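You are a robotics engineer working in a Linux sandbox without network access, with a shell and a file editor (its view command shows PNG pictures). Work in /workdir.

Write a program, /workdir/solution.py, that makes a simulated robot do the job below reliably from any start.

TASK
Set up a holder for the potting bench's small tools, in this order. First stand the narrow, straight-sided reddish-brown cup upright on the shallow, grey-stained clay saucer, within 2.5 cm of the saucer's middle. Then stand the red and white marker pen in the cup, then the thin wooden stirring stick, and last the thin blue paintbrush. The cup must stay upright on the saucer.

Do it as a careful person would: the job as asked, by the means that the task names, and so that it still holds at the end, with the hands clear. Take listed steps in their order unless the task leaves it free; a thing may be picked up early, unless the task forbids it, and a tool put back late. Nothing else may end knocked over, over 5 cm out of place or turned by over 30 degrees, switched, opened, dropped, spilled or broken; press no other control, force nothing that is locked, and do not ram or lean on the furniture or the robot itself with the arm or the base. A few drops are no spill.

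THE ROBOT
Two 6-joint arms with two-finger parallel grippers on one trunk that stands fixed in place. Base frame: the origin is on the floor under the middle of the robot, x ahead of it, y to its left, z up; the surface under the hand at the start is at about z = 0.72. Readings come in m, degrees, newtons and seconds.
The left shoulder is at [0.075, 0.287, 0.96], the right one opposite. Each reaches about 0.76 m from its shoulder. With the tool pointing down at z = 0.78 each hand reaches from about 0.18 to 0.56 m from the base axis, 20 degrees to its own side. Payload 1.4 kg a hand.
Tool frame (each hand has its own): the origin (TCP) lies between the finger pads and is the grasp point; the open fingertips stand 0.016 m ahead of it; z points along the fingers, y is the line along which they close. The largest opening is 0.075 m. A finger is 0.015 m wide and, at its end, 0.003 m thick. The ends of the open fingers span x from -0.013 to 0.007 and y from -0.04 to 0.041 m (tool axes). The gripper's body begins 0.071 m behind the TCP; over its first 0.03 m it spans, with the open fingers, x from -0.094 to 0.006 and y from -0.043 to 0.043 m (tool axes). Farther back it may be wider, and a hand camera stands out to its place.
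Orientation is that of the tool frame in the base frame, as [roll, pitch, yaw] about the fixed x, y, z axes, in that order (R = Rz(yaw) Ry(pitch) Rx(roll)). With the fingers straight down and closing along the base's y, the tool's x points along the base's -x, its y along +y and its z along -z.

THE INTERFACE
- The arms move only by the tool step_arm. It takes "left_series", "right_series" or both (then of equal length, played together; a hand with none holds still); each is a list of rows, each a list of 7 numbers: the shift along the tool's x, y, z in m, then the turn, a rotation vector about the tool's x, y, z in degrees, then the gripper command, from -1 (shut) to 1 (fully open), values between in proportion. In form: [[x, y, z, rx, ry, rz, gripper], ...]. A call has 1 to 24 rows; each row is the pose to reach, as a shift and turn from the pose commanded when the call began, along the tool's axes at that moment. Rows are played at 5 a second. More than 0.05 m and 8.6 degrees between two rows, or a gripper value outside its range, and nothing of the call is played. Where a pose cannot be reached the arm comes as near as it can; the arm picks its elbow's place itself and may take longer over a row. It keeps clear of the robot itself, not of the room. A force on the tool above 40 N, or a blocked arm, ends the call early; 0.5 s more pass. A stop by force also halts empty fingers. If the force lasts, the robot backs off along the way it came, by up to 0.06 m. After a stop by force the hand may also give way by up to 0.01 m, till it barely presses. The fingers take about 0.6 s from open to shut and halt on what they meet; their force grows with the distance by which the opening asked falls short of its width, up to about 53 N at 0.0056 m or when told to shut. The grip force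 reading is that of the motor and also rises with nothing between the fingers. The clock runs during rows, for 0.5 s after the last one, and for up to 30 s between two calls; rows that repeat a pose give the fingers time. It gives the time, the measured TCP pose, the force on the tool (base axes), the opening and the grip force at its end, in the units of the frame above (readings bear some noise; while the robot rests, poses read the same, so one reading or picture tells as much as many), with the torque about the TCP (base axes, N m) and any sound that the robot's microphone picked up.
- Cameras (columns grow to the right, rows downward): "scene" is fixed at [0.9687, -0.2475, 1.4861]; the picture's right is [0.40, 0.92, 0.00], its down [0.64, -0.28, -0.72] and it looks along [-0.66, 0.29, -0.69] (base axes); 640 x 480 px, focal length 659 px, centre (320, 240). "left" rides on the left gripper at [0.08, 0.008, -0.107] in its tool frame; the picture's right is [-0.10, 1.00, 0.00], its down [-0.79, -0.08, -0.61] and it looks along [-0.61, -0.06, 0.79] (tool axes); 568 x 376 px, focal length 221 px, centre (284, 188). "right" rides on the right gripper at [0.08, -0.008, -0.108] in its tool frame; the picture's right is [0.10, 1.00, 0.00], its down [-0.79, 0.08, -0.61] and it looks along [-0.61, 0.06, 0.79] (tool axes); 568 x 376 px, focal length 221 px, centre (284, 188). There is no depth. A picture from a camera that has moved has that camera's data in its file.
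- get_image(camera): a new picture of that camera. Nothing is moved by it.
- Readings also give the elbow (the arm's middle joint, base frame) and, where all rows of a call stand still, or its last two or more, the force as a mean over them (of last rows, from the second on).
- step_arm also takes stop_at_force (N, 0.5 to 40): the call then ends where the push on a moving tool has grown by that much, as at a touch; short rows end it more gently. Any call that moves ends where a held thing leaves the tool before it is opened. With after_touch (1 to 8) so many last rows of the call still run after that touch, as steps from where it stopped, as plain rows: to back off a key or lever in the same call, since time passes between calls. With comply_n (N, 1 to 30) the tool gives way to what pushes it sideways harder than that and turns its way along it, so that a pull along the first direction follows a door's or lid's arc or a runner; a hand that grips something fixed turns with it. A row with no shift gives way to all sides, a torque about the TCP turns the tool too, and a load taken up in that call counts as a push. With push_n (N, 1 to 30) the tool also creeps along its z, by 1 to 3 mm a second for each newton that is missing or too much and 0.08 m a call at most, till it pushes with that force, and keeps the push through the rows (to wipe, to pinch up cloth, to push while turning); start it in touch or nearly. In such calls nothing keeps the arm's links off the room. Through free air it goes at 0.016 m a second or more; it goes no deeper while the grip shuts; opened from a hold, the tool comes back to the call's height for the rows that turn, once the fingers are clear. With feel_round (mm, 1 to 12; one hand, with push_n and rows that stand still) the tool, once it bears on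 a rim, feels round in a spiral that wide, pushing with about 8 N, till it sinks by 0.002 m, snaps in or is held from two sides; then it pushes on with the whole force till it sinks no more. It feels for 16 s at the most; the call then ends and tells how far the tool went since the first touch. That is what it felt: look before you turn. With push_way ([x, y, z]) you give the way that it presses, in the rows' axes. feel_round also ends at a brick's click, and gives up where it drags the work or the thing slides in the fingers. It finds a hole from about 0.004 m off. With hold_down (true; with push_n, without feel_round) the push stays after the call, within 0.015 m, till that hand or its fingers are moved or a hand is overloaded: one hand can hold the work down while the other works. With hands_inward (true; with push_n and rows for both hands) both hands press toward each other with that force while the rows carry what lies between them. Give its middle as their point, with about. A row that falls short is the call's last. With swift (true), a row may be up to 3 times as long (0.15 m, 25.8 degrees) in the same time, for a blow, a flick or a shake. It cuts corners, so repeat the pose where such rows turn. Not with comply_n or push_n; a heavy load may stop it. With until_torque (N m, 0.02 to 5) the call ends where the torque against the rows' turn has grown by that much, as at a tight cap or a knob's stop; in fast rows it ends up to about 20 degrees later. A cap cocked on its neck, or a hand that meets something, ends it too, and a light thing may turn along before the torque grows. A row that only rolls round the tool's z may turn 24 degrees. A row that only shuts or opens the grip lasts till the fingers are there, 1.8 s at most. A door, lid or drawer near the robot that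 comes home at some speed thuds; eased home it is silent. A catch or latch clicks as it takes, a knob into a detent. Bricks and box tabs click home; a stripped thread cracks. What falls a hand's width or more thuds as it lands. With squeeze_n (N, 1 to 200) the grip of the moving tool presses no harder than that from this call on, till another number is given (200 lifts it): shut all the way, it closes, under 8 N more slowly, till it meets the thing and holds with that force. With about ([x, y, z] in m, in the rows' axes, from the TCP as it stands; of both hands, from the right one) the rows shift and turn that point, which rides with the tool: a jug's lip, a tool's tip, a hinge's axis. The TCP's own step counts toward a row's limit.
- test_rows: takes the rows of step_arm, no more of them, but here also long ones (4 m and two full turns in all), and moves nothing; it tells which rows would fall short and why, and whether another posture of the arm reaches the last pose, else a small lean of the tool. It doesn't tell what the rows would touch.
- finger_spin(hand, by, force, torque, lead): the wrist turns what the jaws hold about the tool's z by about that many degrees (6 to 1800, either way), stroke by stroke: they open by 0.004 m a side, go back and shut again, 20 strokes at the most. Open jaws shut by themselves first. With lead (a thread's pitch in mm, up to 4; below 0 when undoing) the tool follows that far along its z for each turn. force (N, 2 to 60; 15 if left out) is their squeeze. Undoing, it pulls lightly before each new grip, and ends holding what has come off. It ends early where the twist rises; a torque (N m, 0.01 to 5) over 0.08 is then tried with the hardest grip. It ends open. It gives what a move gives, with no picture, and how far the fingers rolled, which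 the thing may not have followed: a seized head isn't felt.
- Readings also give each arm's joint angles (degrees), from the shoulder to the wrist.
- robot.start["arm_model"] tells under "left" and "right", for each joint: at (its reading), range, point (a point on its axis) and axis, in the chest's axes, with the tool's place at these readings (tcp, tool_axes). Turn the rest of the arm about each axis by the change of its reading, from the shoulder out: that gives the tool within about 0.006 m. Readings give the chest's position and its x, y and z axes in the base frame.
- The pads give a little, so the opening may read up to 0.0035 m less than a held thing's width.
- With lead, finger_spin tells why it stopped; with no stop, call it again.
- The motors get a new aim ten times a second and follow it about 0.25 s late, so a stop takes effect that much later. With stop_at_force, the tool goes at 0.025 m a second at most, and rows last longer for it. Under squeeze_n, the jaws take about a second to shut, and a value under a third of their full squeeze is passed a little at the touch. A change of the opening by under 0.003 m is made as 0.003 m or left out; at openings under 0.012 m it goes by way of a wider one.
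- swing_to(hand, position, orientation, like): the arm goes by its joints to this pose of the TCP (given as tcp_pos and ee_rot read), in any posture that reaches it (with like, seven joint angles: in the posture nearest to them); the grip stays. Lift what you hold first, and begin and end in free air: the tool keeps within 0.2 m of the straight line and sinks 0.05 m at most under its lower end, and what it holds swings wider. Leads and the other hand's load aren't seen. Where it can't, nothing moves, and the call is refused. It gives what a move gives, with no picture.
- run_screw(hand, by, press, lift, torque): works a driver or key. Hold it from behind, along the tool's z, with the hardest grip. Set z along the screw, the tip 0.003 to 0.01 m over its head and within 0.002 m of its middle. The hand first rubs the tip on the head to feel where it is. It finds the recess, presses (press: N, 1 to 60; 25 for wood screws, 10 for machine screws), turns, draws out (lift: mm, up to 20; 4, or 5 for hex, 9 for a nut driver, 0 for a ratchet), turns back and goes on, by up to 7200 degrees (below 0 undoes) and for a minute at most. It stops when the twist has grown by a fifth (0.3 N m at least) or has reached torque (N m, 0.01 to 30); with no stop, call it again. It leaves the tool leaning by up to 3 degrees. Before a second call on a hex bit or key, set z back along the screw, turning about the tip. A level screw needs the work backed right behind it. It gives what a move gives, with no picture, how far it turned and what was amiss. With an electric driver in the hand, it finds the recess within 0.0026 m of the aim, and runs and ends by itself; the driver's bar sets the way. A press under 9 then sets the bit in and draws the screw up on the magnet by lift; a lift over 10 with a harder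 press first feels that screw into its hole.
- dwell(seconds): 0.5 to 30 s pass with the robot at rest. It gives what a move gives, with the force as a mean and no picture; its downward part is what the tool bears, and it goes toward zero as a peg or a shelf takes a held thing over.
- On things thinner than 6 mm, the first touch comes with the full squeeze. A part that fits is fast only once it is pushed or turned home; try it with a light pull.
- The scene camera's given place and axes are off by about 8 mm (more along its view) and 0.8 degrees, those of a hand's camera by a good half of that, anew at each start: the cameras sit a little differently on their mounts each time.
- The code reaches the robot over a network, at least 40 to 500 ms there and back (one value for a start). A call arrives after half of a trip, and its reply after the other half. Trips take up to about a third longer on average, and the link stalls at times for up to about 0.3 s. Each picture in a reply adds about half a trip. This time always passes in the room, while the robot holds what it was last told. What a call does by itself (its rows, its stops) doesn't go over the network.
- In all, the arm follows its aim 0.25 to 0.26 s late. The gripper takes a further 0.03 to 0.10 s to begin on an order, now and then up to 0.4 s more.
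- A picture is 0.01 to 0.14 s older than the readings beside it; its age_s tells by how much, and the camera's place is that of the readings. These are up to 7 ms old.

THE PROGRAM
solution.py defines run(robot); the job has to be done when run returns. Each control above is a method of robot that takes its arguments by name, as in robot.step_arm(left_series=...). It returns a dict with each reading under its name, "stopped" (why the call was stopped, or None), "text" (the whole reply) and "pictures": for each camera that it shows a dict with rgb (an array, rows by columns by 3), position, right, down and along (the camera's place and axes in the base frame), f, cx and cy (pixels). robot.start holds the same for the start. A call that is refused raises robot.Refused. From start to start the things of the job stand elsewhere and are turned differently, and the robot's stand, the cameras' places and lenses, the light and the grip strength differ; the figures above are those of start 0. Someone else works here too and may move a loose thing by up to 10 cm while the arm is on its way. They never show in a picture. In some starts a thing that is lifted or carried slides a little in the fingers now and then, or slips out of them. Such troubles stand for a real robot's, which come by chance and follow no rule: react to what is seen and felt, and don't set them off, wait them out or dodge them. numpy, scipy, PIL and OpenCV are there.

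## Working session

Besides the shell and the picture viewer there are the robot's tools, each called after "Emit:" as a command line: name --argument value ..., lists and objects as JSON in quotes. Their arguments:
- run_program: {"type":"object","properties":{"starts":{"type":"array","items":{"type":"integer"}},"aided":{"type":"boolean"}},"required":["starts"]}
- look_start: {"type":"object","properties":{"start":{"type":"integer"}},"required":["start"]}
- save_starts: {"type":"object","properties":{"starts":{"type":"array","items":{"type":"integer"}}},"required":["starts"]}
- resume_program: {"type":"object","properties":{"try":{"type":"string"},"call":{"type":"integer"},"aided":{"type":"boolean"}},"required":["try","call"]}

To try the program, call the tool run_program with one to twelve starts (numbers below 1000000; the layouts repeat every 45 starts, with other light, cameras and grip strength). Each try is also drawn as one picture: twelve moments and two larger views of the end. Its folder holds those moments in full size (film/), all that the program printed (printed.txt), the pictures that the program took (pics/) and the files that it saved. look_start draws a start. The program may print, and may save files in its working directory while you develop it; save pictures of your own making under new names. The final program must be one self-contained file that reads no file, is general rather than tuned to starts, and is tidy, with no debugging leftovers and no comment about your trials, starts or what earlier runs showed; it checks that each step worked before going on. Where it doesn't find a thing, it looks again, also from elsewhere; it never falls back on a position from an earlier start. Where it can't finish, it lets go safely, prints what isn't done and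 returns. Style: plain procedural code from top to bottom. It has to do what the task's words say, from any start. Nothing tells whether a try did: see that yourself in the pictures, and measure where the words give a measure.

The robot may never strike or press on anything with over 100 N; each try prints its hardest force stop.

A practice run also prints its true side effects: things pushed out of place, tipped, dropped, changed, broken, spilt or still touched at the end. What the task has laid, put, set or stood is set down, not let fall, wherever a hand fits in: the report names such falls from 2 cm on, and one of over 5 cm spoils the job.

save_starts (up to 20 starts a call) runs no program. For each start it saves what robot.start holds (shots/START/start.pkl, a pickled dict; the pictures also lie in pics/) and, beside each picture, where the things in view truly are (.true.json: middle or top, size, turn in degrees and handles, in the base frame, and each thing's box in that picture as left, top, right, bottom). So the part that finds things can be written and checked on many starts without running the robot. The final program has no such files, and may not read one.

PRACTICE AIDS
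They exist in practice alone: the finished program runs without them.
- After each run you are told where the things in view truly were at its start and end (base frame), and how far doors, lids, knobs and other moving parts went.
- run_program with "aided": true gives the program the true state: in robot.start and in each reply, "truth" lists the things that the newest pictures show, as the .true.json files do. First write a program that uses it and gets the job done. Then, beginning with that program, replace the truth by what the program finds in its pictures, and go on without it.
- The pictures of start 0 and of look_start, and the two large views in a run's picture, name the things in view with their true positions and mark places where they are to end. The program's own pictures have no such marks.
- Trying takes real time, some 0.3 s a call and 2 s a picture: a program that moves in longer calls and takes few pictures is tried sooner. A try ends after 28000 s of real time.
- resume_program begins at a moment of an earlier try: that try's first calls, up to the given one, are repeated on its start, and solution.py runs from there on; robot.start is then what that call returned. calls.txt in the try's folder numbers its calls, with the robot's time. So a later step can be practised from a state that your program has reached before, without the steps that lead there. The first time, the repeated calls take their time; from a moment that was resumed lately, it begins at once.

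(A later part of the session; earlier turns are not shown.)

View /workdir/tmp/a.png

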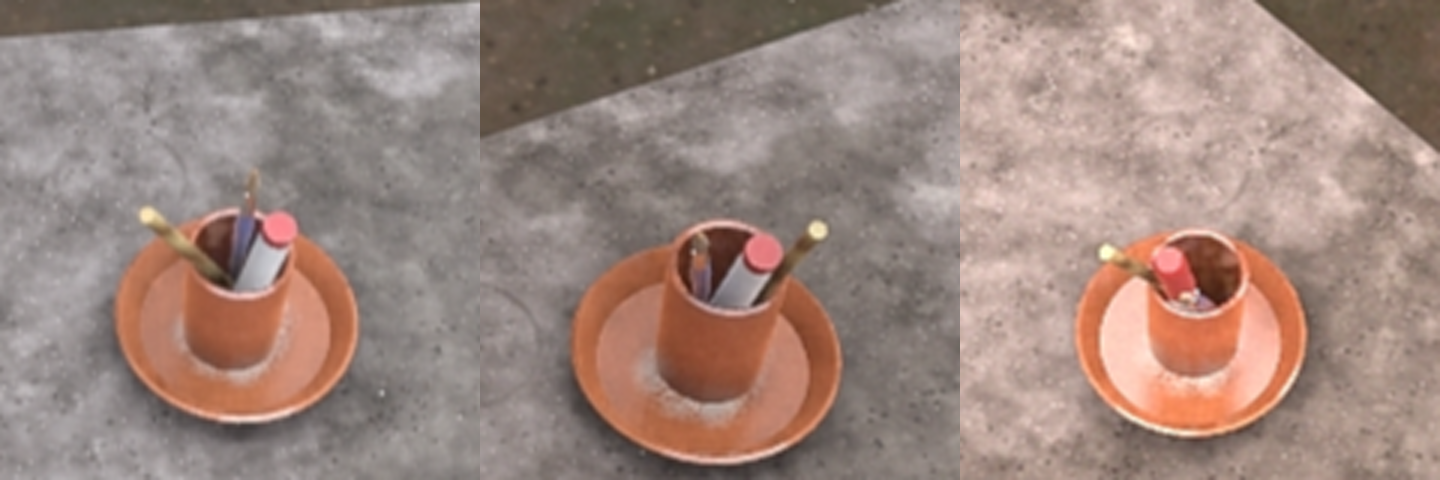

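Emit:
run_program --starts '[475,476,478,479,480,482,485,486]' --aided false

```text
start 475: the program ran to its end; ended at 484 s after 189 calls; force stops 0; side effects: none; picture: runs/014_start475/film.png
truly, at the start (base frame, m): stick cup middle [0.512, -0.202, 0.76], turned 17.0 degrees; clay saucer middle [0.53, 0.014, 0.73], turned 143.0 degrees; marker pen middle [0.261, -0.121, 0.729], turned -6.0 degrees; stirring stick middle [0.544, 0.135, 0.724], turned -135.0 degrees; art brush middle [0.39, 0.068, 0.725], turned -132.0 degrees; index card middle [0.198, -0.474, 0.721], turned -128.0 degrees; mixing beaker middle [0.283, -0.636, 0.775], turned -135.0 degrees; ink pad middle [0.332, -0.389, 0.728], turned -135.0 degrees; dial middle [0.477, -0.357, 0.768], turned to 0.0 degrees (shut 0.0, open 355.0); rubber stamp middle [0.385, -0.265, 0.759], turned -144.0 degrees; kitchen timer middle [0.477, -0.357, 0.737], turned -135.0 degrees; desk fan middle [0.577, -0.598, 0.919], turned 149.0 degrees; desk fan speed dial middle [0.614, -0.538, 0.767], turned to 0.0 degrees (shut 0.0, open 120.0)
truly, at the end (base frame, m): stick cup middle [0.527, 0.014, 0.765], turned 69.0 degrees; clay saucer middle [0.53, 0.014, 0.73], turned 143.0 degrees; marker pen middle [0.537, 0.004, 0.796], turned -35.0 degrees; stirring stick middle [0.506, 0.003, 0.81], turned 99.0 degrees; art brush middle [0.496, 0.03, 0.828], turned 165.0 degrees; ink pad middle [0.332, -0.389, 0.728], turned -135.0 degrees; rubber stamp middle [0.385, -0.265, 0.759], turned -144.0 degrees; index card middle [0.198, -0.474, 0.721], turned -128.0 degrees; dial middle [0.477, -0.357, 0.768], turned to 0.0 degrees (shut 0.0, open 355.0); kitchen timer middle [0.477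, -0.357, 0.737], turned -135.0 degrees; mixing beaker middle [0.283, -0.636, 0.775], turned -135.0 degrees
truly, parts that move: dial turns from 0 (shut) to 355 (open) degrees: 0 at the start, 0 to 0 on the way, 0 at the end; desk fan speed dial turns from 0 (shut) to 120 (open) degrees: 0 at the start, 0 to 0 on the way, 0 at the end; bench scale tare button slides from 0 (shut) to 2 (open) mm: -0 at the start, -0 to -0 on the way, -0 at the end; desk fan vanes turns from 0 (shut) to 180 (open) degrees: 0 at the start, 0 to 0 on the way, 0 at the end; thermostat dial turns from 0 (shut) to 180 (open) degrees: 0 at the start, 0 to 0 on the way, 0 at the end; printer print key slides from 0 (shut) to 4 (open) mm: -0 at the start, -0 to -0 on the way, -0 at the end; printer power key slides from 0 (shut) to 4 (open) mm: -0 at the start, -0 to -0 on the way, -0 at the end
The cup stands on the saucer with the three tools in it.

start 476: the program ran to its end; ended at 528 s after 203 calls; force stops 0; side effects: none; picture: runs/014_start476/film.png
truly, at the start (base frame, m): stick cup middle [0.722, -0.153, 0.76], turned -112.0 degrees; clay saucer middle [0.585, 0.01, 0.73], turned -21.0 degrees; marker pen middle [0.429, -0.079, 0.729], turned -123.0 degrees; stirring stick middle [0.615, 0.135, 0.724], turned -135.0 degrees; art brush middle [0.259, -0.079, 0.725], turned 64.0 degrees; rubber stamp middle [0.456, -0.265, 0.759], turned -144.0 degrees; ink pad middle [0.403, -0.389, 0.728], turned -135.0 degrees; dial middle [0.548, -0.357, 0.768], turned to 0.0 degrees (shut 0.0, open 355.0); index card middle [0.269, -0.474, 0.721], turned -128.0 degrees; kitchen timer middle [0.548, -0.357, 0.737], turned -135.0 degrees
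truly, at the end (base frame, m): stick cup middle [0.589, 0.015, 0.765], turned -86.0 degrees; clay saucer middle [0.585, 0.01, 0.73], turned -21.0 degrees; marker pen middle [0.599, 0.01, 0.794], turned 136.0 degrees; stirring stick middle [0.574, 0.033, 0.812], turned 1.0 degrees; art brush middle [0.589, 0.016, 0.84], turned -142.0 degrees; index card middle [0.269, -0.474, 0.721], turned -128.0 degrees; ink pad middle [0.403, -0.389, 0.728], turned -135.0 degrees; rubber stamp middle [0.456, -0.265, 0.759], turned -144.0 degrees; sponge middle [0.156, -0.58, 0.736]; dial middle [0.548, -0.357, 0.768], turned to 0.0 degrees (shut 0.0, open 355.0); mixing beaker middle [0.354, -0.636, 0.775], turned -135.0 degrees; kitchen timer middle [0.548, -0.357, 0.737], turned -135.0 degrees
truly, parts that move: dial turns from 0 (shut) to 355 (open) degrees: 0 at the start, 0 to 0 on the way, 0 at the end; bench scale tare button slides from 0 (shut) to 2 (open) mm: -0 at the start, -0 to -0 on the way, -0 at the end; desk fan vanes turns from 0 (shut) to 180 (open) degrees: 0 at the start, 0 to 0 on the way, 0 at the end; desk fan speed dial turns from 0 (shut) to 120 (open) degrees: 0 at the start, 0 to 0 on the way, 0 at the end; thermostat dial turns from 0 (shut) to 180 (open) degrees: 0 at the start, 0 to 0 on the way, 0 at the end; printer print key slides from 0 (shut) to 4 (open) mm: -0 at the start, -0 to -0 on the way, -0 at the end; propagator vent slides from 0 (shut) to 45 (open) mm: 0 at the start, 0 to 0 on the way, 0 at the end; printer power key slides from 0 (shut) to 4 (open) mm: -0 at the start, -0 to -0 on the way, -0 at the end
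The cup stands on the saucer with the three tools in it.

start 478: the program ran to its end; ended at 563 s after 225 calls; force stops 0; side effects: none; picture: runs/014_start478/film.png
truly, at the start (base frame, m): stick cup middle [0.619, -0.234, 0.76], turned 35.0 degrees; clay saucer middle [0.567, -0.007, 0.73], turned -37.0 degrees; marker pen middle [0.369, -0.163, 0.729], turned -71.0 degrees; stirring stick middle [0.615, 0.135, 0.724], turned -135.0 degrees; art brush middle [0.334, 0.024, 0.725], turned 31.0 degrees; rubber stamp middle [0.456, -0.265, 0.759], turned -144.0 degrees; ink pad middle [0.403, -0.389, 0.728], turned -135.0 degrees; dial middle [0.548, -0.357, 0.768], turned to 0.0 degrees (shut 0.0, open 355.0); kitchen timer middle [0.548, -0.357, 0.737], turned -135.0 degrees; index card middle [0.269, -0.474, 0.721], turned -128.0 degrees
truly, at the end (base frame, m): stick cup middle [0.564, -0.004, 0.765], turned 100.0 degrees; clay saucer middle [0.567, -0.007, 0.73], turned -37.0 degrees; marker pen middle [0.578, -0.002, 0.796], turned 165.0 degrees; stirring stick middle [0.553, 0.017, 0.811], turned 7.0 degrees; art brush middle [0.53, -0.008, 0.828], turned 174.0 degrees; index card middle [0.269, -0.474, 0.721], turned -128.0 degrees; ink pad middle [0.403, -0.389, 0.728], turned -135.0 degrees; rubber stamp middle [0.456, -0.265, 0.759], turned -144.0 degrees; sponge middle [0.156, -0.58, 0.736]; dial middle [0.548, -0.357, 0.768], turned to 0.0 degrees (shut 0.0, open 355.0); mixing beaker middle [0.354, -0.636, 0.775], turned -135.0 degrees; kitchen timer middle [0.548, -0.357, 0.737], turned -135.0 degrees
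truly, parts that move: dial turns from 0 (shut) to 355 (open) degrees: 0 at the start, 0 to 0 on the way, 0 at the end; bench scale tare button slides from 0 (shut) to 2 (open) mm: -0 at the start, -0 to -0 on the way, -0 at the end; desk fan vanes turns from 0 (shut) to 180 (open) degrees: 0 at the start, 0 to 0 on the way, 0 at the end; desk fan speed dial turns from 0 (shut) to 120 (open) degrees: 0 at the start, 0 to 0 on the way, 0 at the end; printer print key slides from 0 (shut) to 4 (open) mm: -0 at the start, -0 to -0 on the way, -0 at the end; printer power key slides from 0 (shut) to 4 (open) mm: -0 at the start, -0 to -0 on the way, -0 at the end; thermostat dial turns from 0 (shut) to 180 (open) degrees: 0 at the start, 0 to 0 on the way, 0 at the end
Interrupted: the cup has moved.
The cup stands on the saucer with the three tools in it.

start 479: the program ran to its end; ended at 590 s after 226 calls; force stops 0; side effects: none; picture: runs/014_start479/film.png
truly, at the start (base frame, m): stick cup middle [0.614, -0.091, 0.76], turned 61.0 degrees; clay saucer middle [0.559, 0.097, 0.73], turned 134.0 degrees; marker pen middle [0.404, -0.026, 0.729], turned -116.0 degrees; stirring stick middle [0.615, 0.206, 0.724], turned -135.0 degrees; art brush middle [0.263, 0.0, 0.725], turned -102.0 degrees; rubber stamp middle [0.456, -0.194, 0.759], turned -144.0 degrees; ink pad middle [0.403, -0.318, 0.728], turned -135.0 degrees; dial middle [0.548, -0.286, 0.768], turned to 0.0 degrees (shut 0.0, open 355.0); kitchen timer middle [0.548, -0.286, 0.737], turned -135.0 degrees; index card middle [0.269, -0.403, 0.721], turned -128.0 degrees
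truly, at the end (base frame, m): stick cup middle [0.557, 0.099, 0.765], turned 99.0 degrees; clay saucer middle [0.559, 0.097, 0.73], turned 134.0 degrees; marker pen middle [0.569, 0.094, 0.796], turned 149.0 degrees; stirring stick middle [0.563, 0.122, 0.811], turned 144.0 degrees; art brush middle [0.53, 0.121, 0.828], turned 125.0 degrees; index card middle [0.269, -0.403, 0.721], turned -128.0 degrees; ink pad middle [0.403, -0.318, 0.728], turned -135.0 degrees; sponge middle [0.156, -0.509, 0.736]; rubber stamp middle [0.456, -0.194, 0.759], turned -144.0 degrees; mixing beaker middle [0.354, -0.566, 0.775], turned -135.0 degrees; dial middle [0.548, -0.286, 0.768], turned to 0.0 degrees (shut 0.0, open 355.0); kitchen timer middle [0.548, -0.286, 0.737], turned -135.0 degrees
truly, parts that move: dial turns from 0 (shut) to 355 (open) degrees: 0 at the start, 0 to 0 on the way, 0 at the end; desk fan vanes turns from 0 (shut) to 180 (open) degrees: 0 at the start, 0 to 0 on the way, 0 at the end; desk fan speed dial turns from 0 (shut) to 120 (open) degrees: 0 at the start, 0 to 0 on the way, 0 at the end; bench scale tare button slides from 0 (shut) to 2 (open) mm: -0 at the start, -0 to -0 on the way, -0 at the end; thermostat dial turns from 0 (shut) to 180 (open) degrees: 0 at the start, 0 to 0 on the way, 0 at the end; printer print key slides from 0 (shut) to 4 (open) mm: -0 at the start, -0 to -0 on the way, -0 at the end; printer power key slides from 0 (shut) to 4 (open) mm: -0 at the start, -0 to -0 on the way, -0 at the end
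Interrupted: the marker has moved.
The cup stands on the saucer with the three tools in it.

start 480: the program ran to its end; ended at 490 s after 215 calls; force stops 0; side effects: none; picture: runs/014_start480/film.png
truly, at the start (base frame, m): stick cup middle [0.681, -0.155, 0.76], turned -118.0 degrees; clay saucer middle [0.516, 0.076, 0.73], turned -145.0 degrees; marker pen middle [0.471, -0.143, 0.729], turned 143.0 degrees; stirring stick middle [0.615, 0.135, 0.724], turned -135.0 degrees; art brush middle [0.334, -0.001, 0.725], turned 109.0 degrees; index card middle [0.269, -0.474, 0.721], turned -128.0 degrees; sponge middle [0.156, -0.58, 0.736]; mixing beaker middle [0.354, -0.636, 0.775], turned -135.0 degrees; ink pad middle [0.403, -0.389, 0.728], turned -135.0 degrees; rubber stamp middle [0.456, -0.265, 0.759], turned -144.0 degrees; dial middle [0.548, -0.357, 0.768], turned to 0.0 degrees (shut 0.0, open 355.0); desk fan vanes middle [0.669, -0.562, 0.985], turned to 0.0 degrees (shut 0.0, open 180.0); kitchen timer middle [0.548, -0.357, 0.737], turned -135.0 degrees
truly, at the end (base frame, m): stick cup middle [0.517, 0.078, 0.765], turned -99.0 degrees; clay saucer middle [0.516, 0.076, 0.73], turned -145.0 degrees; marker pen middle [0.526, 0.069, 0.795], turned 122.0 degrees; stirring stick middle [0.517, 0.101, 0.811], turned 124.0 degrees; art brush middle [0.528, 0.068, 0.838], turned -91.0 degrees; index card middle [0.269, -0.474, 0.721], turned -128.0 degrees; ink pad middle [0.403, -0.389, 0.728], turned -135.0 degrees; rubber stamp middle [0.456, -0.265, 0.759], turned -144.0 degrees; sponge middle [0.156, -0.58, 0.736]; dial middle [0.548, -0.357, 0.768], turned to 0.0 degrees (shut 0.0, open 355.0); mixing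 beaker middle [0.354, -0.636, 0.775], turned -135.0 degrees; kitchen timer middle [0.548, -0.357, 0.737], turned -135.0 degrees
truly, parts that move: dial turns from 0 (shut) to 355 (open) degrees: 0 at the start, 0 to 0 on the way, 0 at the end; desk fan vanes turns from 0 (shut) to 180 (open) degrees: 0 at the start, 0 to 0 on the way, 0 at the end; bench scale tare button slides from 0 (shut) to 2 (open) mm: -0 at the start, -0 to -0 on the way, -0 at the end; desk fan speed dial turns from 0 (shut) to 120 (open) degrees: 0 at the start, 0 to 0 on the way, 0 at the end; printer print key slides from 0 (shut) to 4 (open) mm: -0 at the start, -0 to -0 on the way, -0 at the end; thermostat dial turns from 0 (shut) to 180 (open) degrees: 0 at the start, 0 to 0 on the way, 0 at the end
Interrupted: the marker has moved.
The cup stands on the saucer with the three tools in it.

start 482: the program ran to its end; ended at 687 s after 283 calls; force stops 0; side effects: none; picture: runs/014_start482/film.png
truly, at the start (base frame, m): stick cup middle [0.561, -0.202, 0.76], turned 92.0 degrees; clay saucer middle [0.448, 0.136, 0.73], turned 161.0 degrees; marker pen middle [0.386, -0.062, 0.729], turned 158.0 degrees; stirring stick middle [0.579, 0.17, 0.724], turned -135.0 degrees; art brush middle [0.273, -0.105, 0.725], turned 108.0 degrees; mixing beaker middle [0.318, -0.601, 0.775], turned -135.0 degrees; index card middle [0.233, -0.438, 0.721], turned -128.0 degrees; sponge middle [0.12, -0.544, 0.736]; ink pad middle [0.368, -0.353, 0.728], turned -135.0 degrees; dial middle [0.513, -0.322, 0.768], turned to 0.0 degrees (shut 0.0, open 355.0); desk fan vanes middle [0.634, -0.527, 0.985], turned to 0.0 degrees (shut 0.0, open 180.0); rubber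 stamp middle [0.421, -0.23, 0.759], turned -144.0 degrees; kitchen timer middle [0.513, -0.322, 0.737], turned -135.0 degrees; desk fan middle [0.613, -0.563, 0.919], turned 149.0 degrees; feed pump middle [0.472, -0.868, 0.905], slid to -0.0 (shut 0.0, open 0.013)
truly, at the end (base frame, m): stick cup middle [0.447, 0.138, 0.765], turned 168.0 degrees; clay saucer middle [0.448, 0.136, 0.73], turned 161.0 degrees; marker pen middle [0.457, 0.148, 0.796], turned -127.0 degrees; stirring stick middle [0.451, 0.161, 0.81], turned 124.0 degrees; art brush middle [0.48, 0.141, 0.83], turned 26.0 degrees; index card middle [0.233, -0.438, 0.721], turned -128.0 degrees; ink pad middle [0.368, -0.353, 0.728], turned -135.0 degrees; rubber stamp middle [0.421, -0.23, 0.759], turned -144.0 degrees; sponge middle [0.12, -0.544, 0.736]; dial middle [0.513, -0.322, 0.768], turned to 0.0 degrees (shut 0.0, open 355.0); mixing beaker middle [0.318, -0.601, 0.775], turned -135.0 degrees; kitchen timer middle [0.513, -0.322, 0.737], turned -135.0 degrees
truly, parts that move: dial turns from 0 (shut) to 355 (open) degrees: 0 at the start, 0 to 0 on the way, 0 at the end; desk fan vanes turns from 0 (shut) to 180 (open) degrees: 0 at the start, 0 to 0 on the way, 0 at the end; feed pump slides from 0 (shut) to 13 (open) mm: -0 at the start, -0 to -0 on the way, -0 at the end; bench scale tare button slides from 0 (shut) to 2 (open) mm: -0 at the start, -0 to -0 on the way, -0 at the end; desk fan speed dial turns from 0 (shut) to 120 (open) degrees: 0 at the start, 0 to 0 on the way, 0 at the end; printer print key slides from 0 (shut) to 4 (open) mm: -0 at the start, -0 to -0 on the way, -0 at the end; thermostat dial turns from 0 (shut) to 180 (open) degrees: 0 at the start,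 0 to 0 on the way, 0 at the end; printer power key slides from 0 (shut) to 4 (open) mm: -0 at the start, -0 to -0 on the way, -0 at the end
Interrupted: the stick is not to be seen where it should be.
Interrupted: there is no room for the left hand.
Interrupted: the stick is not to be seen where it should be.
The cup stands on the saucer with the three tools in it.

start 485: the program ran to its end; ended at 623 s after 271 calls; force stops 0; side effects: none; picture: runs/014_start485/film.png
truly, at the start (base frame, m): stick cup middle [0.61, -0.206, 0.76], turned -151.0 degrees; clay saucer middle [0.531, 0.043, 0.73], turned -32.0 degrees; marker pen middle [0.431, -0.075, 0.729], turned 128.0 degrees; stirring stick middle [0.615, 0.206, 0.724], turned -135.0 degrees; art brush middle [0.311, 0.082, 0.725], turned 51.0 degrees; mixing beaker middle [0.354, -0.566, 0.775], turned -135.0 degrees; sponge middle [0.156, -0.509, 0.736]; index card middle [0.269, -0.403, 0.721], turned -128.0 degrees; ink pad middle [0.403, -0.318, 0.728], turned -135.0 degrees; dial middle [0.548, -0.286, 0.768], turned to 0.0 degrees (shut 0.0, open 355.0); desk fan vanes middle [0.67, -0.492, 0.985], turned to 0.0 degrees (shut 0.0, open 180.0); rubber stamp middle [0.456, -0.194, 0.759], turned -144.0 degrees; kitchen timer middle [0.548, -0.286, 0.737], turned -135.0 degrees; desk fan middle [0.648, -0.527, 0.919], turned 149.0 degrees; feed pump middle [0.507, -0.832, 0.905], slid to -0.0 (shut 0.0, open 0.013)
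truly, at the end (base frame, m): stick cup middle [0.529, 0.046, 0.765], turned -115.0 degrees; clay saucer middle [0.531, 0.043, 0.73], turned -32.0 degrees; marker pen middle [0.542, 0.038, 0.796], turned -13.0 degrees; stirring stick middle [0.55, 0.055, 0.81], turned 143.0 degrees; art brush middle [0.502, 0.026, 0.83], turned -119.0 degrees; index card middle [0.269, -0.403, 0.721], turned -128.0 degrees; ink pad middle [0.403, -0.318, 0.728], turned -135.0 degrees; sponge middle [0.156, -0.509, 0.736]; rubber stamp middle [0.456, -0.194, 0.759], turned -144.0 degrees; mixing beaker middle [0.354, -0.566, 0.775], turned -135.0 degrees; dial middle [0.548, -0.286, 0.768], turned to 0.0 degrees (shut 0.0, open 355.0); kitchen timer middle [0.548, -0.286, 0.737], turned -135.0 degrees
truly, parts that move: dial turns from 0 (shut) to 355 (open) degrees: 0 at the start, 0 to 0 on the way, 0 at the end; desk fan vanes turns from 0 (shut) to 180 (open) degrees: 0 at the start, 0 to 0 on the way, 0 at the end; feed pump slides from 0 (shut) to 13 (open) mm: -0 at the start, -0 to -0 on the way, -0 at the end; bench scale tare button slides from 0 (shut) to 2 (open) mm: -0 at the start, -0 to -0 on the way, -0 at the end; desk fan speed dial turns from 0 (shut) to 120 (open) degrees: 0 at the start, 0 to 0 on the way, 0 at the end; printer print key slides from 0 (shut) to 4 (open) mm: -0 at the start, -0 to -0 on the way, -0 at the end; printer power key slides from 0 (shut) to 4 (open) mm: -0 at the start, -0 to -0 on the way, -0 at the end; thermostat dial turns from 0 (shut) to 180 (open) degrees: 0 at the start, 0 to 0 on the way, 0 at the end
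Interrupted: the cup has moved.
Interrupted: the left arm stopped: stopped in row 9 (left hand): the held thing left the tool; the commanded pose is now the measured one.
The cup stands on the saucer with the three tools in it.

start 486: the program ran to its end; ended at 548 s after 239 calls; force stops 0; side effects: none; picture: runs/014_start486/film.png
truly, at the start (base frame, m): stick cup middle [0.606, -0.197, 0.76], turned -57.0 degrees; clay saucer middle [0.535, -0.003, 0.73], turned -61.0 degrees; marker pen middle [0.385, -0.165, 0.729], turned 85.0 degrees; stirring stick middle [0.579, 0.099, 0.724], turned -135.0 degrees; art brush middle [0.363, 0.012, 0.725], turned -127.0 degrees; rubber stamp middle [0.421, -0.301, 0.759], turned -144.0 degrees; ink pad middle [0.368, -0.424, 0.728], turned -135.0 degrees; dial middle [0.513, -0.392, 0.768], turned to 0.0 degrees (shut 0.0, open 355.0); kitchen timer middle [0.513, -0.392, 0.737], turned -135.0 degrees; index card middle [0.233, -0.509, 0.721], turned -128.0 degrees
truly, at the end (base frame, m): stick cup middle [0.538, -0.002, 0.765], turned -16.0 degrees; clay saucer middle [0.535, -0.003, 0.73], turned -61.0 degrees; marker pen middle [0.55, -0.003, 0.794], turned -28.0 degrees; stirring stick middle [0.534, 0.022, 0.812], turned 136.0 degrees; art brush middle [0.507, 0.014, 0.827], turned 145.0 degrees; ink pad middle [0.368, -0.424, 0.728], turned -135.0 degrees; rubber stamp middle [0.421, -0.301, 0.759], turned -144.0 degrees; index card middle [0.233, -0.509, 0.721], turned -128.0 degrees; dial middle [0.513, -0.392, 0.768], turned to 0.0 degrees (shut 0.0, open 355.0); sponge middle [0.12, -0.615, 0.736]; kitchen timer middle [0.513, -0.392, 0.737], turned -135.0 degrees
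truly, parts that move: dial turns from 0 (shut) to 355 (open) degrees: 0 at the start, 0 to 0 on the way, 0 at the end; bench scale tare button slides from 0 (shut) to 2 (open) mm: -0 at the start, -0 to -0 on the way, -0 at the end; desk fan vanes turns from 0 (shut) to 180 (open) degrees: 0 at the start, 0 to 0 on the way, 0 at the end; thermostat dial turns from 0 (shut) to 180 (open) degrees: 0 at the start, 0 to 0 on the way, 0 at the end; desk fan speed dial turns from 0 (shut) to 120 (open) degrees: 0 at the start, 0 to 0 on the way, 0 at the end; printer power key slides from 0 (shut) to 4 (open) mm: -0 at the start, -0 to -0 on the way, -0 at the end; printer print key slides from 0 (shut) to 4 (open) mm: -0 at the start, -0 to -0 on the way, -0 at the end
Interrupted: the left arm stopped: stopped in row 8 (left hand): the held thing left the tool; the commanded pose is now the measured one.
The cup stands on the saucer with the three tools in it.
```

View /workdir/runs/014_start482/film.png

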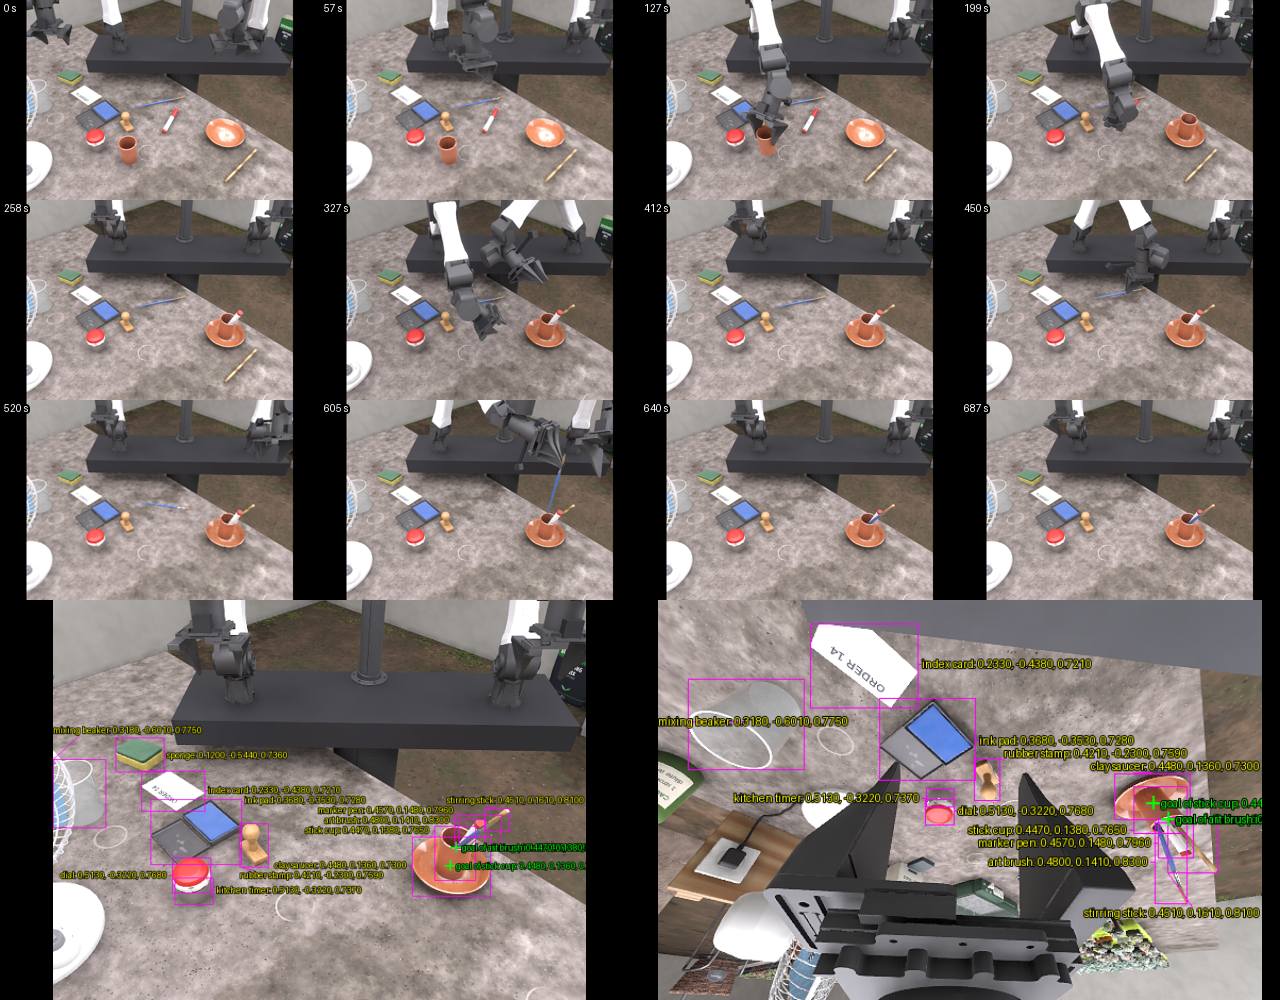

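Emit:
run_program --starts '[487,488,489,490,491,492,493,494]' --aided false

```text
start 487: the program ran to its end; ended at 1203 s after 580 calls; force stops 0; side effects: none; picture: runs/015_start487/film.png
truly, at the start (base frame, m): stick cup middle [0.506, -0.55, 0.76], turned 115.0 degrees; clay saucer middle [0.462, -0.278, 0.73], turned 163.0 degrees; marker pen middle [0.277, -0.373, 0.729], turned 66.0 degrees; stirring stick middle [0.58, -0.29, 0.724], turned 180.0 degrees; art brush middle [0.236, -0.153, 0.725], turned -159.0 degrees; dial middle [0.185, -0.59, 0.768], turned to 0.0 degrees (shut 0.0, open 355.0); rubber stamp middle [0.185, -0.46, 0.759], turned 171.0 degrees; kitchen timer middle [0.185, -0.59, 0.737], turned 180.0 degrees; desk fan vanes middle [0.125, -0.821, 0.985], turned to 0.0 degrees (shut 0.0, open 180.0); ink pad middle [0.06, -0.51, 0.728], turned 180.0 degrees; desk fan middle [0.085, -0.831, 0.919], turned 104.0 degrees; desk fan speed dial middle [0.153, -0.814, 0.767], turned to 0.0 degrees (shut 0.0, open 120.0); index card middle [-0.095, -0.475, 0.721], turned -173.0 degrees; mixing beaker middle [-0.15, -0.65, 0.775], turned 180.0 degrees
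truly, at the end (base frame, m): stick cup middle [0.506, -0.55, 0.76], turned 115.0 degrees; clay saucer middle [0.462, -0.278, 0.73], turned 163.0 degrees; marker pen middle [0.277, -0.373, 0.729], turned 66.0 degrees; stirring stick middle [0.58, -0.29, 0.724], turned 180.0 degrees; art brush middle [0.236, -0.153, 0.725], turned -159.0 degrees; rubber stamp middle [0.185, -0.46, 0.759], turned 171.0 degrees; dial middle [0.185, -0.59, 0.768], turned to 0.0 degrees (shut 0.0, open 355.0); ink pad middle [0.06, -0.51, 0.728], turned 180.0 degrees; kitchen timer middle [0.185, -0.59, 0.737], turned 180.0 degrees; index card middle [-0.095, -0.475, 0.721], turned -173.0 degrees
truly, parts that move: dial turns from 0 (shut) to 355 (open) degrees: 0 at the start, 0 to 0 on the way, 0 at the end; desk fan vanes turns from 0 (shut) to 180 (open) degrees: 0 at the start, 0 to 0 on the way, 0 at the end; desk fan speed dial turns from 0 (shut) to 120 (open) degrees: 0 at the start, 0 to 0 on the way, 0 at the end; bench scale tare button slides from 0 (shut) to 2 (open) mm: -0 at the start, -0 to -0 on the way, -0 at the end
Interrupted: the left camera cannot make out the bench.
Interrupted: the left camera cannot make out the bench.
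Interrupted: the left camera cannot make out the bench.
Interrupted: the left camera cannot make out the bench.
Interrupted: the left camera cannot make out the bench.
Interrupted: the left camera cannot make out the bench.
Interrupted: the left camera cannot make out the bench.
Interrupted: the left camera cannot make out the bench.
Interrupted: the left camera cannot make out the bench.
Interrupted: the left camera cannot make out the bench.
Interrupted: the left camera cannot make out the bench.
Interrupted: the left camera cannot make out the bench.
Interrupted: the left camera cannot make out the bench.
Interrupted: the left camera cannot make out the bench.
Interrupted: the left camera cannot make out the bench.
Interrupted: the left camera cannot make out the bench.
Interrupted: the left camera cannot make out the bench.
Interrupted: the left camera cannot make out the bench.
Interrupted: the left camera cannot make out the bench.
Interrupted: the left camera cannot make out the bench.
Not in place: cup, marker, stick, brush.

start 488: the program ran to its end; ended at 462 s after 192 calls; force stops 0; side effects: none; picture: runs/015_start488/film.png
truly, at the start (base frame, m): stick cup middle [0.67, -0.085, 0.76], turned 81.0 degrees; clay saucer middle [0.521, 0.013, 0.73], turned -172.0 degrees; marker pen middle [0.494, -0.164, 0.729], turned 153.0 degrees; stirring stick middle [0.615, 0.135, 0.724], turned -135.0 degrees; art brush middle [0.277, -0.072, 0.725], turned -1.0 degrees; rubber stamp middle [0.456, -0.265, 0.759], turned -144.0 degrees; ink pad middle [0.403, -0.389, 0.728], turned -135.0 degrees; dial middle [0.548, -0.357, 0.768], turned to 0.0 degrees (shut 0.0, open 355.0); kitchen timer middle [0.548, -0.357, 0.737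], turned -135.0 degrees; index card middle [0.269, -0.474, 0.721], turned -128.0 degrees
truly, at the end (base frame, m): stick cup middle [0.52, 0.009, 0.765], turned 102.0 degrees; clay saucer middle [0.521, 0.013, 0.73], turned -172.0 degrees; marker pen middle [0.521, -0.006, 0.795], turned -62.0 degrees; stirring stick middle [0.496, 0.007, 0.811], turned 129.0 degrees; art brush middle [0.509, 0.042, 0.827], turned 119.0 degrees; index card middle [0.269, -0.474, 0.721], turned -128.0 degrees; ink pad middle [0.403, -0.389, 0.728], turned -135.0 degrees; rubber stamp middle [0.456, -0.265, 0.759], turned -144.0 degrees; sponge middle [0.156, -0.58, 0.736]; dial middle [0.548, -0.357, 0.768], turned to 0.0 degrees (shut 0.0, open 355.0); mixing beaker middle [0.354, -0.636, 0.775], turned -135.0 degrees; kitchen timer middle [0.548, -0.357, 0.737], turned -135.0 degrees
truly, parts that move: dial turns from 0 (shut) to 355 (open) degrees: 0 at the start, 0 to 0 on the way, 0 at the end; bench scale tare button slides from 0 (shut) to 2 (open) mm: -0 at the start, -0 to -0 on the way, -0 at the end; desk fan vanes turns from 0 (shut) to 180 (open) degrees: 0 at the start, 0 to 0 on the way, 0 at the end; thermostat dial turns from 0 (shut) to 180 (open) degrees: 0 at the start, 0 to 0 on the way, 0 at the end
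The cup stands on the saucer with the three tools in it.

start 489: the program ran to its end; ended at 460 s after 193 calls; force stops 0; side effects: none; picture: runs/015_start489/film.png
truly, at the start (base frame, m): stick cup middle [0.687, -0.123, 0.76], turned -10.0 degrees; clay saucer middle [0.617, 0.08, 0.73], turned -45.0 degrees; marker pen middle [0.354, -0.141, 0.729], turned 32.0 degrees; stirring stick middle [0.615, 0.206, 0.724], turned -135.0 degrees; art brush middle [0.434, 0.013, 0.725], turned 153.0 degrees; rubber stamp middle [0.456, -0.194, 0.759], turned -144.0 degrees; ink pad middle [0.403, -0.318, 0.728], turned -135.0 degrees; dial middle [0.548, -0.286, 0.768], turned to 0.0 degrees (shut 0.0, open 355.0); kitchen timer middle [0.548, -0.286, 0.737], turned -135.0 degrees; index card middle [0.269, -0.403, 0.721], turned -128.0 degrees
truly, at the end (base frame, m): stick cup middle [0.614, 0.082, 0.765], turned 9.0 degrees; clay saucer middle [0.617, 0.08, 0.73], turned -45.0 degrees; marker pen middle [0.612, 0.086, 0.796], turned 8.0 degrees; stirring stick middle [0.598, 0.064, 0.811], turned -12.0 degrees; art brush middle [0.605, 0.072, 0.841], turned -9.0 degrees; index card middle [0.269, -0.403, 0.721], turned -128.0 degrees; ink pad middle [0.403, -0.318, 0.728], turned -135.0 degrees; sponge middle [0.156, -0.509, 0.736]; rubber stamp middle [0.456, -0.194, 0.759], turned -144.0 degrees; mixing beaker middle [0.354, -0.566, 0.775], turned -135.0 degrees; dial middle [0.548, -0.286, 0.768], turned to 0.0 degrees (shut 0.0, open 355.0); kitchen timer middle [0.548, -0.286, 0.737], turned -135.0 degrees
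truly, parts that move: dial turns from 0 (shut) to 355 (open) degrees: 0 at the start, 0 to 0 on the way, 0 at the end; bench scale tare button slides from 0 (shut) to 2 (open) mm: -0 at the start, -0 to -0 on the way, -0 at the end; desk fan vanes turns from 0 (shut) to 180 (open) degrees: 0 at the start, 0 to 0 on the way, 0 at the end; desk fan speed dial turns from 0 (shut) to 120 (open) degrees: 0 at the start, 0 to 0 on the way, 0 at the end; thermostat dial turns from 0 (shut) to 180 (open) degrees: 0 at the start, 0 to 0 on the way, 0 at the end; printer power key slides from 0 (shut) to 4 (open) mm: -0 at the start, -0 to -0 on the way, -0 at the end; printer print key slides from 0 (shut) to 4 (open) mm: -0 at the start, -0 to -0 on the way, -0 at the end
The cup stands on the saucer with the three tools in it.

start 490: the program ran to its end; ended at 651 s after 250 calls; force stops 0; side effects: none; picture: runs/015_start490/film.png
truly, at the start (base frame, m): stick cup middle [0.624, -0.141, 0.76], turned 81.0 degrees; clay saucer middle [0.49, -0.008, 0.73], turned 81.0 degrees; marker pen middle [0.329, -0.187, 0.729], turned -86.0 degrees; stirring stick middle [0.615, 0.206, 0.724], turned -135.0 degrees; art brush middle [0.416, 0.189, 0.725], turned 27.0 degrees; mixing beaker middle [0.354, -0.566, 0.775], turned -135.0 degrees; sponge middle [0.156, -0.509, 0.736]; index card middle [0.269, -0.403, 0.721], turned -128.0 degrees; ink pad middle [0.403, -0.318, 0.728], turned -135.0 degrees; dial middle [0.548, -0.286, 0.768], turned to 0.0 degrees (shut 0.0, open 355.0); desk fan vanes middle [0.67, -0.492, 0.985], turned to 0.0 degrees (shut 0.0, open 180.0); rubber stamp middle [0.456, -0.194, 0.759], turned -144.0 degrees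; kitchen timer middle [0.548, -0.286, 0.737], turned -135.0 degrees; desk fan middle [0.648, -0.527, 0.919], turned 149.0 degrees; feed pump middle [0.507, -0.832, 0.905], slid to -0.0 (shut 0.0, open 0.013)
truly, at the end (base frame, m): stick cup middle [0.492, -0.004, 0.765], turned 149.0 degrees; clay saucer middle [0.49, -0.008, 0.73], turned 81.0 degrees; marker pen middle [0.505, -0.005, 0.796], turned -180.0 degrees; stirring stick middle [0.513, 0.006, 0.812], turned 116.0 degrees; art brush middle [0.515, -0.028, 0.829], turned -32.0 degrees; index card middle [0.269, -0.403, 0.721], turned -128.0 degrees; ink pad middle [0.403, -0.318, 0.728], turned -135.0 degrees; sponge middle [0.156, -0.509, 0.736]; rubber stamp middle [0.456, -0.194, 0.759], turned -144.0 degrees; mixing beaker middle [0.354, -0.566, 0.775], turned -135.0 degrees; dial middle [0.548, -0.286, 0.768], turned to 0.0 degrees (shut 0.0, open 355.0); kitchen timer middle [0.548, -0.286, 0.737], turned -135.0 degrees
truly, parts that move: dial turns from 0 (shut) to 355 (open) degrees: 0 at the start, 0 to 0 on the way, 0 at the end; desk fan vanes turns from 0 (shut) to 180 (open) degrees: 0 at the start, 0 to 0 on the way, 0 at the end; feed pump slides from 0 (shut) to 13 (open) mm: -0 at the start, -0 to -0 on the way, -0 at the end; bench scale tare button slides from 0 (shut) to 2 (open) mm: -0 at the start, -0 to -0 on the way, -0 at the end; desk fan speed dial turns from 0 (shut) to 120 (open) degrees: 0 at the start, 0 to 0 on the way, 0 at the end; thermostat dial turns from 0 (shut) to 180 (open) degrees: 0 at the start, 0 to 0 on the way, 0 at the end; printer print key slides from 0 (shut) to 4 (open) mm: -0 at the start, -0 to -0 on the way, -0 at the end; printer power key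 slides from 0 (shut) to 4 (open) mm: -0 at the start, -0 to -0 on the way, -0 at the end
Interrupted: the cup has moved.
Interrupted: the brush is not to be seen where it should be.
The cup stands on the saucer with the three tools in it.

start 491: the program ran to its end; ended at 837 s after 349 calls; force stops 0; side effects: none; picture: runs/015_start491/film.png
truly, at the start (base frame, m): stick cup middle [0.684, -0.057, 0.76], turned -31.0 degrees; clay saucer middle [0.493, 0.121, 0.73], turned 111.0 degrees; marker pen middle [0.313, -0.211, 0.729], turned 131.0 degrees; stirring stick middle [0.615, 0.135, 0.724], turned -135.0 degrees; art brush middle [0.37, -0.098, 0.725], turned -12.0 degrees; rubber stamp middle [0.456, -0.265, 0.759], turned -144.0 degrees; ink pad middle [0.403, -0.389, 0.728], turned -135.0 degrees; dial middle [0.548, -0.357, 0.768], turned to 0.0 degrees (shut 0.0, open 355.0); kitchen timer middle [0.548, -0.357, 0.737], turned -135.0 degrees; index card middle [0.269, -0.474, 0.721], turned -128.0 degrees
truly, at the end (base frame, m): stick cup middle [0.492, 0.123, 0.765], turned -7.0 degrees; clay saucer middle [0.493, 0.121, 0.73], turned 111.0 degrees; marker pen middle [0.498, 0.134, 0.795], turned -104.0 degrees; stirring stick middle [0.49, 0.147, 0.812], turned 116.0 degrees; art brush middle [0.473, 0.151, 0.829], turned 104.0 degrees; index card middle [0.269, -0.474, 0.721], turned -128.0 degrees; ink pad middle [0.403, -0.389, 0.728], turned -135.0 degrees; rubber stamp middle [0.456, -0.265, 0.759], turned -144.0 degrees; sponge middle [0.156, -0.58, 0.736]; dial middle [0.548, -0.357, 0.768], turned to 0.0 degrees (shut 0.0, open 355.0); mixing beaker middle [0.354, -0.636, 0.775], turned -135.0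 degrees; kitchen timer middle [0.548, -0.357, 0.737], turned -135.0 degrees
truly, parts that move: dial turns from 0 (shut) to 355 (open) degrees: 0 at the start, 0 to 0 on the way, 0 at the end; desk fan vanes turns from 0 (shut) to 180 (open) degrees: 0 at the start, 0 to 0 on the way, 0 at the end; desk fan speed dial turns from 0 (shut) to 120 (open) degrees: 0 at the start, 0 to 0 on the way, 0 at the end; bench scale tare button slides from 0 (shut) to 2 (open) mm: -0 at the start, -0 to -0 on the way, -0 at the end; thermostat dial turns from 0 (shut) to 180 (open) degrees: 0 at the start, 0 to 0 on the way, 0 at the end
Interrupted: the marker has moved.
Interrupted: there is no room for the left hand.
Interrupted: the cup is not to be seen where it should be.
The cup stands on the saucer with the three tools in it.

start 492: the program ran to its end; ended at 517 s after 234 calls; force stops 0; side effects: none; picture: runs/015_start492/film.png
truly, at the start (base frame, m): stick cup middle [0.685, -0.12, 0.76], turned 90.0 degrees; clay saucer middle [0.537, 0.022, 0.73], turned -50.0 degrees; marker pen middle [0.435, -0.12, 0.729], turned -117.0 degrees; stirring stick middle [0.615, 0.135, 0.724], turned -135.0 degrees; art brush middle [0.327, 0.042, 0.725], turned -132.0 degrees; rubber stamp middle [0.456, -0.265, 0.759], turned -144.0 degrees; ink pad middle [0.403, -0.389, 0.728], turned -135.0 degrees; dial middle [0.548, -0.357, 0.768], turned to 0.0 degrees (shut 0.0, open 355.0); kitchen timer middle [0.548, -0.357, 0.737], turned -135.0 degrees; index card middle [0.269, -0.474, 0.721], turned -128.0 degrees
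truly, at the end (base frame, m): stick cup middle [0.538, 0.025, 0.765], turned 107.0 degrees; clay saucer middle [0.537, 0.022, 0.73], turned -50.0 degrees; marker pen middle [0.542, 0.014, 0.794], turned -95.0 degrees; stirring stick middle [0.529, 0.003, 0.811], turned -28.0 degrees; art brush middle [0.51, 0.007, 0.83], turned -123.0 degrees; index card middle [0.269, -0.474, 0.721], turned -128.0 degrees; ink pad middle [0.403, -0.389, 0.728], turned -135.0 degrees; rubber stamp middle [0.456, -0.265, 0.759], turned -144.0 degrees; sponge middle [0.156, -0.58, 0.736]; dial middle [0.548, -0.357, 0.768], turned to 0.0 degrees (shut 0.0, open 355.0); mixing beaker middle [0.354, -0.636, 0.775], turned -135.0 degrees; kitchen timer middle [0.548, -0.357, 0.737], turned -135.0 degrees
truly, parts that move: dial turns from 0 (shut) to 355 (open) degrees: 0 at the start, 0 to 0 on the way, 0 at the end; desk fan vanes turns from 0 (shut) to 180 (open) degrees: 0 at the start, 0 to 0 on the way, 0 at the end; desk fan speed dial turns from 0 (shut) to 120 (open) degrees: 0 at the start, 0 to 0 on the way, 0 at the end; bench scale tare button slides from 0 (shut) to 2 (open) mm: -0 at the start, -0 to -0 on the way, -0 at the end; printer print key slides from 0 (shut) to 4 (open) mm: -0 at the start, -0 to -0 on the way, -0 at the end; thermostat dial turns from 0 (shut) to 180 (open) degrees: 0 at the start, 0 to 0 on the way, 0 at the end
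Interrupted: the cup has moved.
The cup stands on the saucer with the three tools in it.

start 493: the program ran to its end; ended at 418 s after 191 calls; force stops 0; side effects: none; picture: runs/015_start493/film.png
truly, at the start (base frame, m): stick cup middle [0.637, -0.144, 0.76], turned -136.0 degrees; clay saucer middle [0.541, 0.076, 0.73], turned -58.0 degrees; marker pen middle [0.404, -0.066, 0.729], turned 0.0 degrees; stirring stick middle [0.615, 0.205, 0.724], turned -135.0 degrees; art brush middle [0.405, 0.182, 0.725], turned -145.0 degrees; mixing beaker middle [0.354, -0.566, 0.775], turned -135.0 degrees; index card middle [0.269, -0.403, 0.721], turned -128.0 degrees; sponge middle [0.156, -0.509, 0.736]; ink pad middle [0.403, -0.318, 0.728], turned -135.0 degrees; dial middle [0.548, -0.286, 0.768], turned to 0.0 degrees (shut 0.0, open 355.0); rubber stamp middle [0.456, -0.194, 0.759], turned -144.0 degrees; kitchen timer middle [0.548, -0.286, 0.737], turned -135.0 degrees; desk fan middle [0.648, -0.527, 0.919], turned 149.0 degrees
truly, at the end (base frame, m): stick cup middle [0.543, 0.076, 0.765], turned -88.0 degrees; clay saucer middle [0.541, 0.076, 0.73], turned -58.0 degrees; marker pen middle [0.552, 0.068, 0.793], turned -28.0 degrees; stirring stick middle [0.566, 0.076, 0.812], turned 124.0 degrees; art brush middle [0.511, 0.089, 0.831], turned 137.0 degrees; index card middle [0.269, -0.403, 0.721], turned -128.0 degrees; ink pad middle [0.403, -0.318, 0.728], turned -135.0 degrees; sponge middle [0.156, -0.509, 0.736]; rubber stamp middle [0.456, -0.194, 0.759], turned -144.0 degrees; mixing beaker middle [0.354, -0.566, 0.775], turned -135.0 degrees; dial middle [0.548, -0.286, 0.768], turned to 0.0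 degrees (shut 0.0, open 355.0); kitchen timer middle [0.548, -0.286, 0.737], turned -135.0 degrees
truly, parts that move: dial turns from 0 (shut) to 355 (open) degrees: 0 at the start, 0 to 0 on the way, 0 at the end; bench scale tare button slides from 0 (shut) to 2 (open) mm: -0 at the start, -0 to -0 on the way, -0 at the end; desk fan vanes turns from 0 (shut) to 180 (open) degrees: 0 at the start, 0 to 0 on the way, 0 at the end; desk fan speed dial turns from 0 (shut) to 120 (open) degrees: 0 at the start, 0 to 0 on the way, 0 at the end; thermostat dial turns from 0 (shut) to 180 (open) degrees: 0 at the start, 0 to 0 on the way, 0 at the end; printer print key slides from 0 (shut) to 4 (open) mm: -0 at the start, -0 to -0 on the way, -0 at the end
The cup stands on the saucer with the three tools in it.

start 494: the program ran to its end; ended at 521 s after 217 calls; force stops 0; side effects: none; picture: runs/015_start494/film.png
truly, at the start (base frame, m): stick cup middle [0.709, -0.143, 0.76], turned -89.0 degrees; clay saucer middle [0.529, 0.001, 0.73], turned 135.0 degrees; marker pen middle [0.361, -0.217, 0.729], turned 35.0 degrees; stirring stick middle [0.615, 0.135, 0.724], turned -135.0 degrees; art brush middle [0.378, -0.026, 0.725], turned 128.0 degrees; rubber stamp middle [0.456, -0.265, 0.759], turned -144.0 degrees; ink pad middle [0.403, -0.389, 0.728], turned -135.0 degrees; dial middle [0.548, -0.357, 0.768], turned to 0.0 degrees (shut 0.0, open 355.0); index card middle [0.269, -0.474, 0.721], turned -128.0 degrees; kitchen timer middle [0.548, -0.357, 0.737], turned -135.0 degrees
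truly, at the end (base frame, m): stick cup middle [0.532, 0.001, 0.765], turned -64.0 degrees; clay saucer middle [0.529, 0.001, 0.73], turned 135.0 degrees; marker pen middle [0.543, -0.01, 0.795], turned -28.0 degrees; stirring stick middle [0.556, 0.0, 0.811], turned 150.0 degrees; art brush middle [0.556, 0.023, 0.828], turned 30.0 degrees; index card middle [0.269, -0.474, 0.721], turned -128.0 degrees; ink pad middle [0.403, -0.389, 0.728], turned -135.0 degrees; rubber stamp middle [0.456, -0.265, 0.759], turned -144.0 degrees; sponge middle [0.156, -0.58, 0.736]; dial middle [0.548, -0.357, 0.768], turned to 0.0 degrees (shut 0.0, open 355.0); mixing beaker middle [0.354, -0.636, 0.775], turned -135.0 degrees; kitchen timer middle [0.548, -0.357, 0.737], turned -135.0 degrees
truly, parts that move: dial turns from 0 (shut) to 355 (open) degrees: 0 at the start, 0 to 0 on the way, 0 at the end; desk fan vanes turns from 0 (shut) to 180 (open) degrees: 0 at the start, 0 to 0 on the way, 0 at the end; desk fan speed dial turns from 0 (shut) to 120 (open) degrees: 0 at the start, 0 to 0 on the way, 0 at the end; bench scale tare button slides from 0 (shut) to 2 (open) mm: -0 at the start, -0 to -0 on the way, -0 at the end; thermostat dial turns from 0 (shut) to 180 (open) degrees: 0 at the start, 0 to 0 on the way, 0 at the end; printer power key slides from 0 (shut) to 4 (open) mm: -0 at the start, -0 to -0 on the way, -0 at the end
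Interrupted: the brush is not to be seen where it should be.
The cup stands on the saucer with the three tools in it.
```

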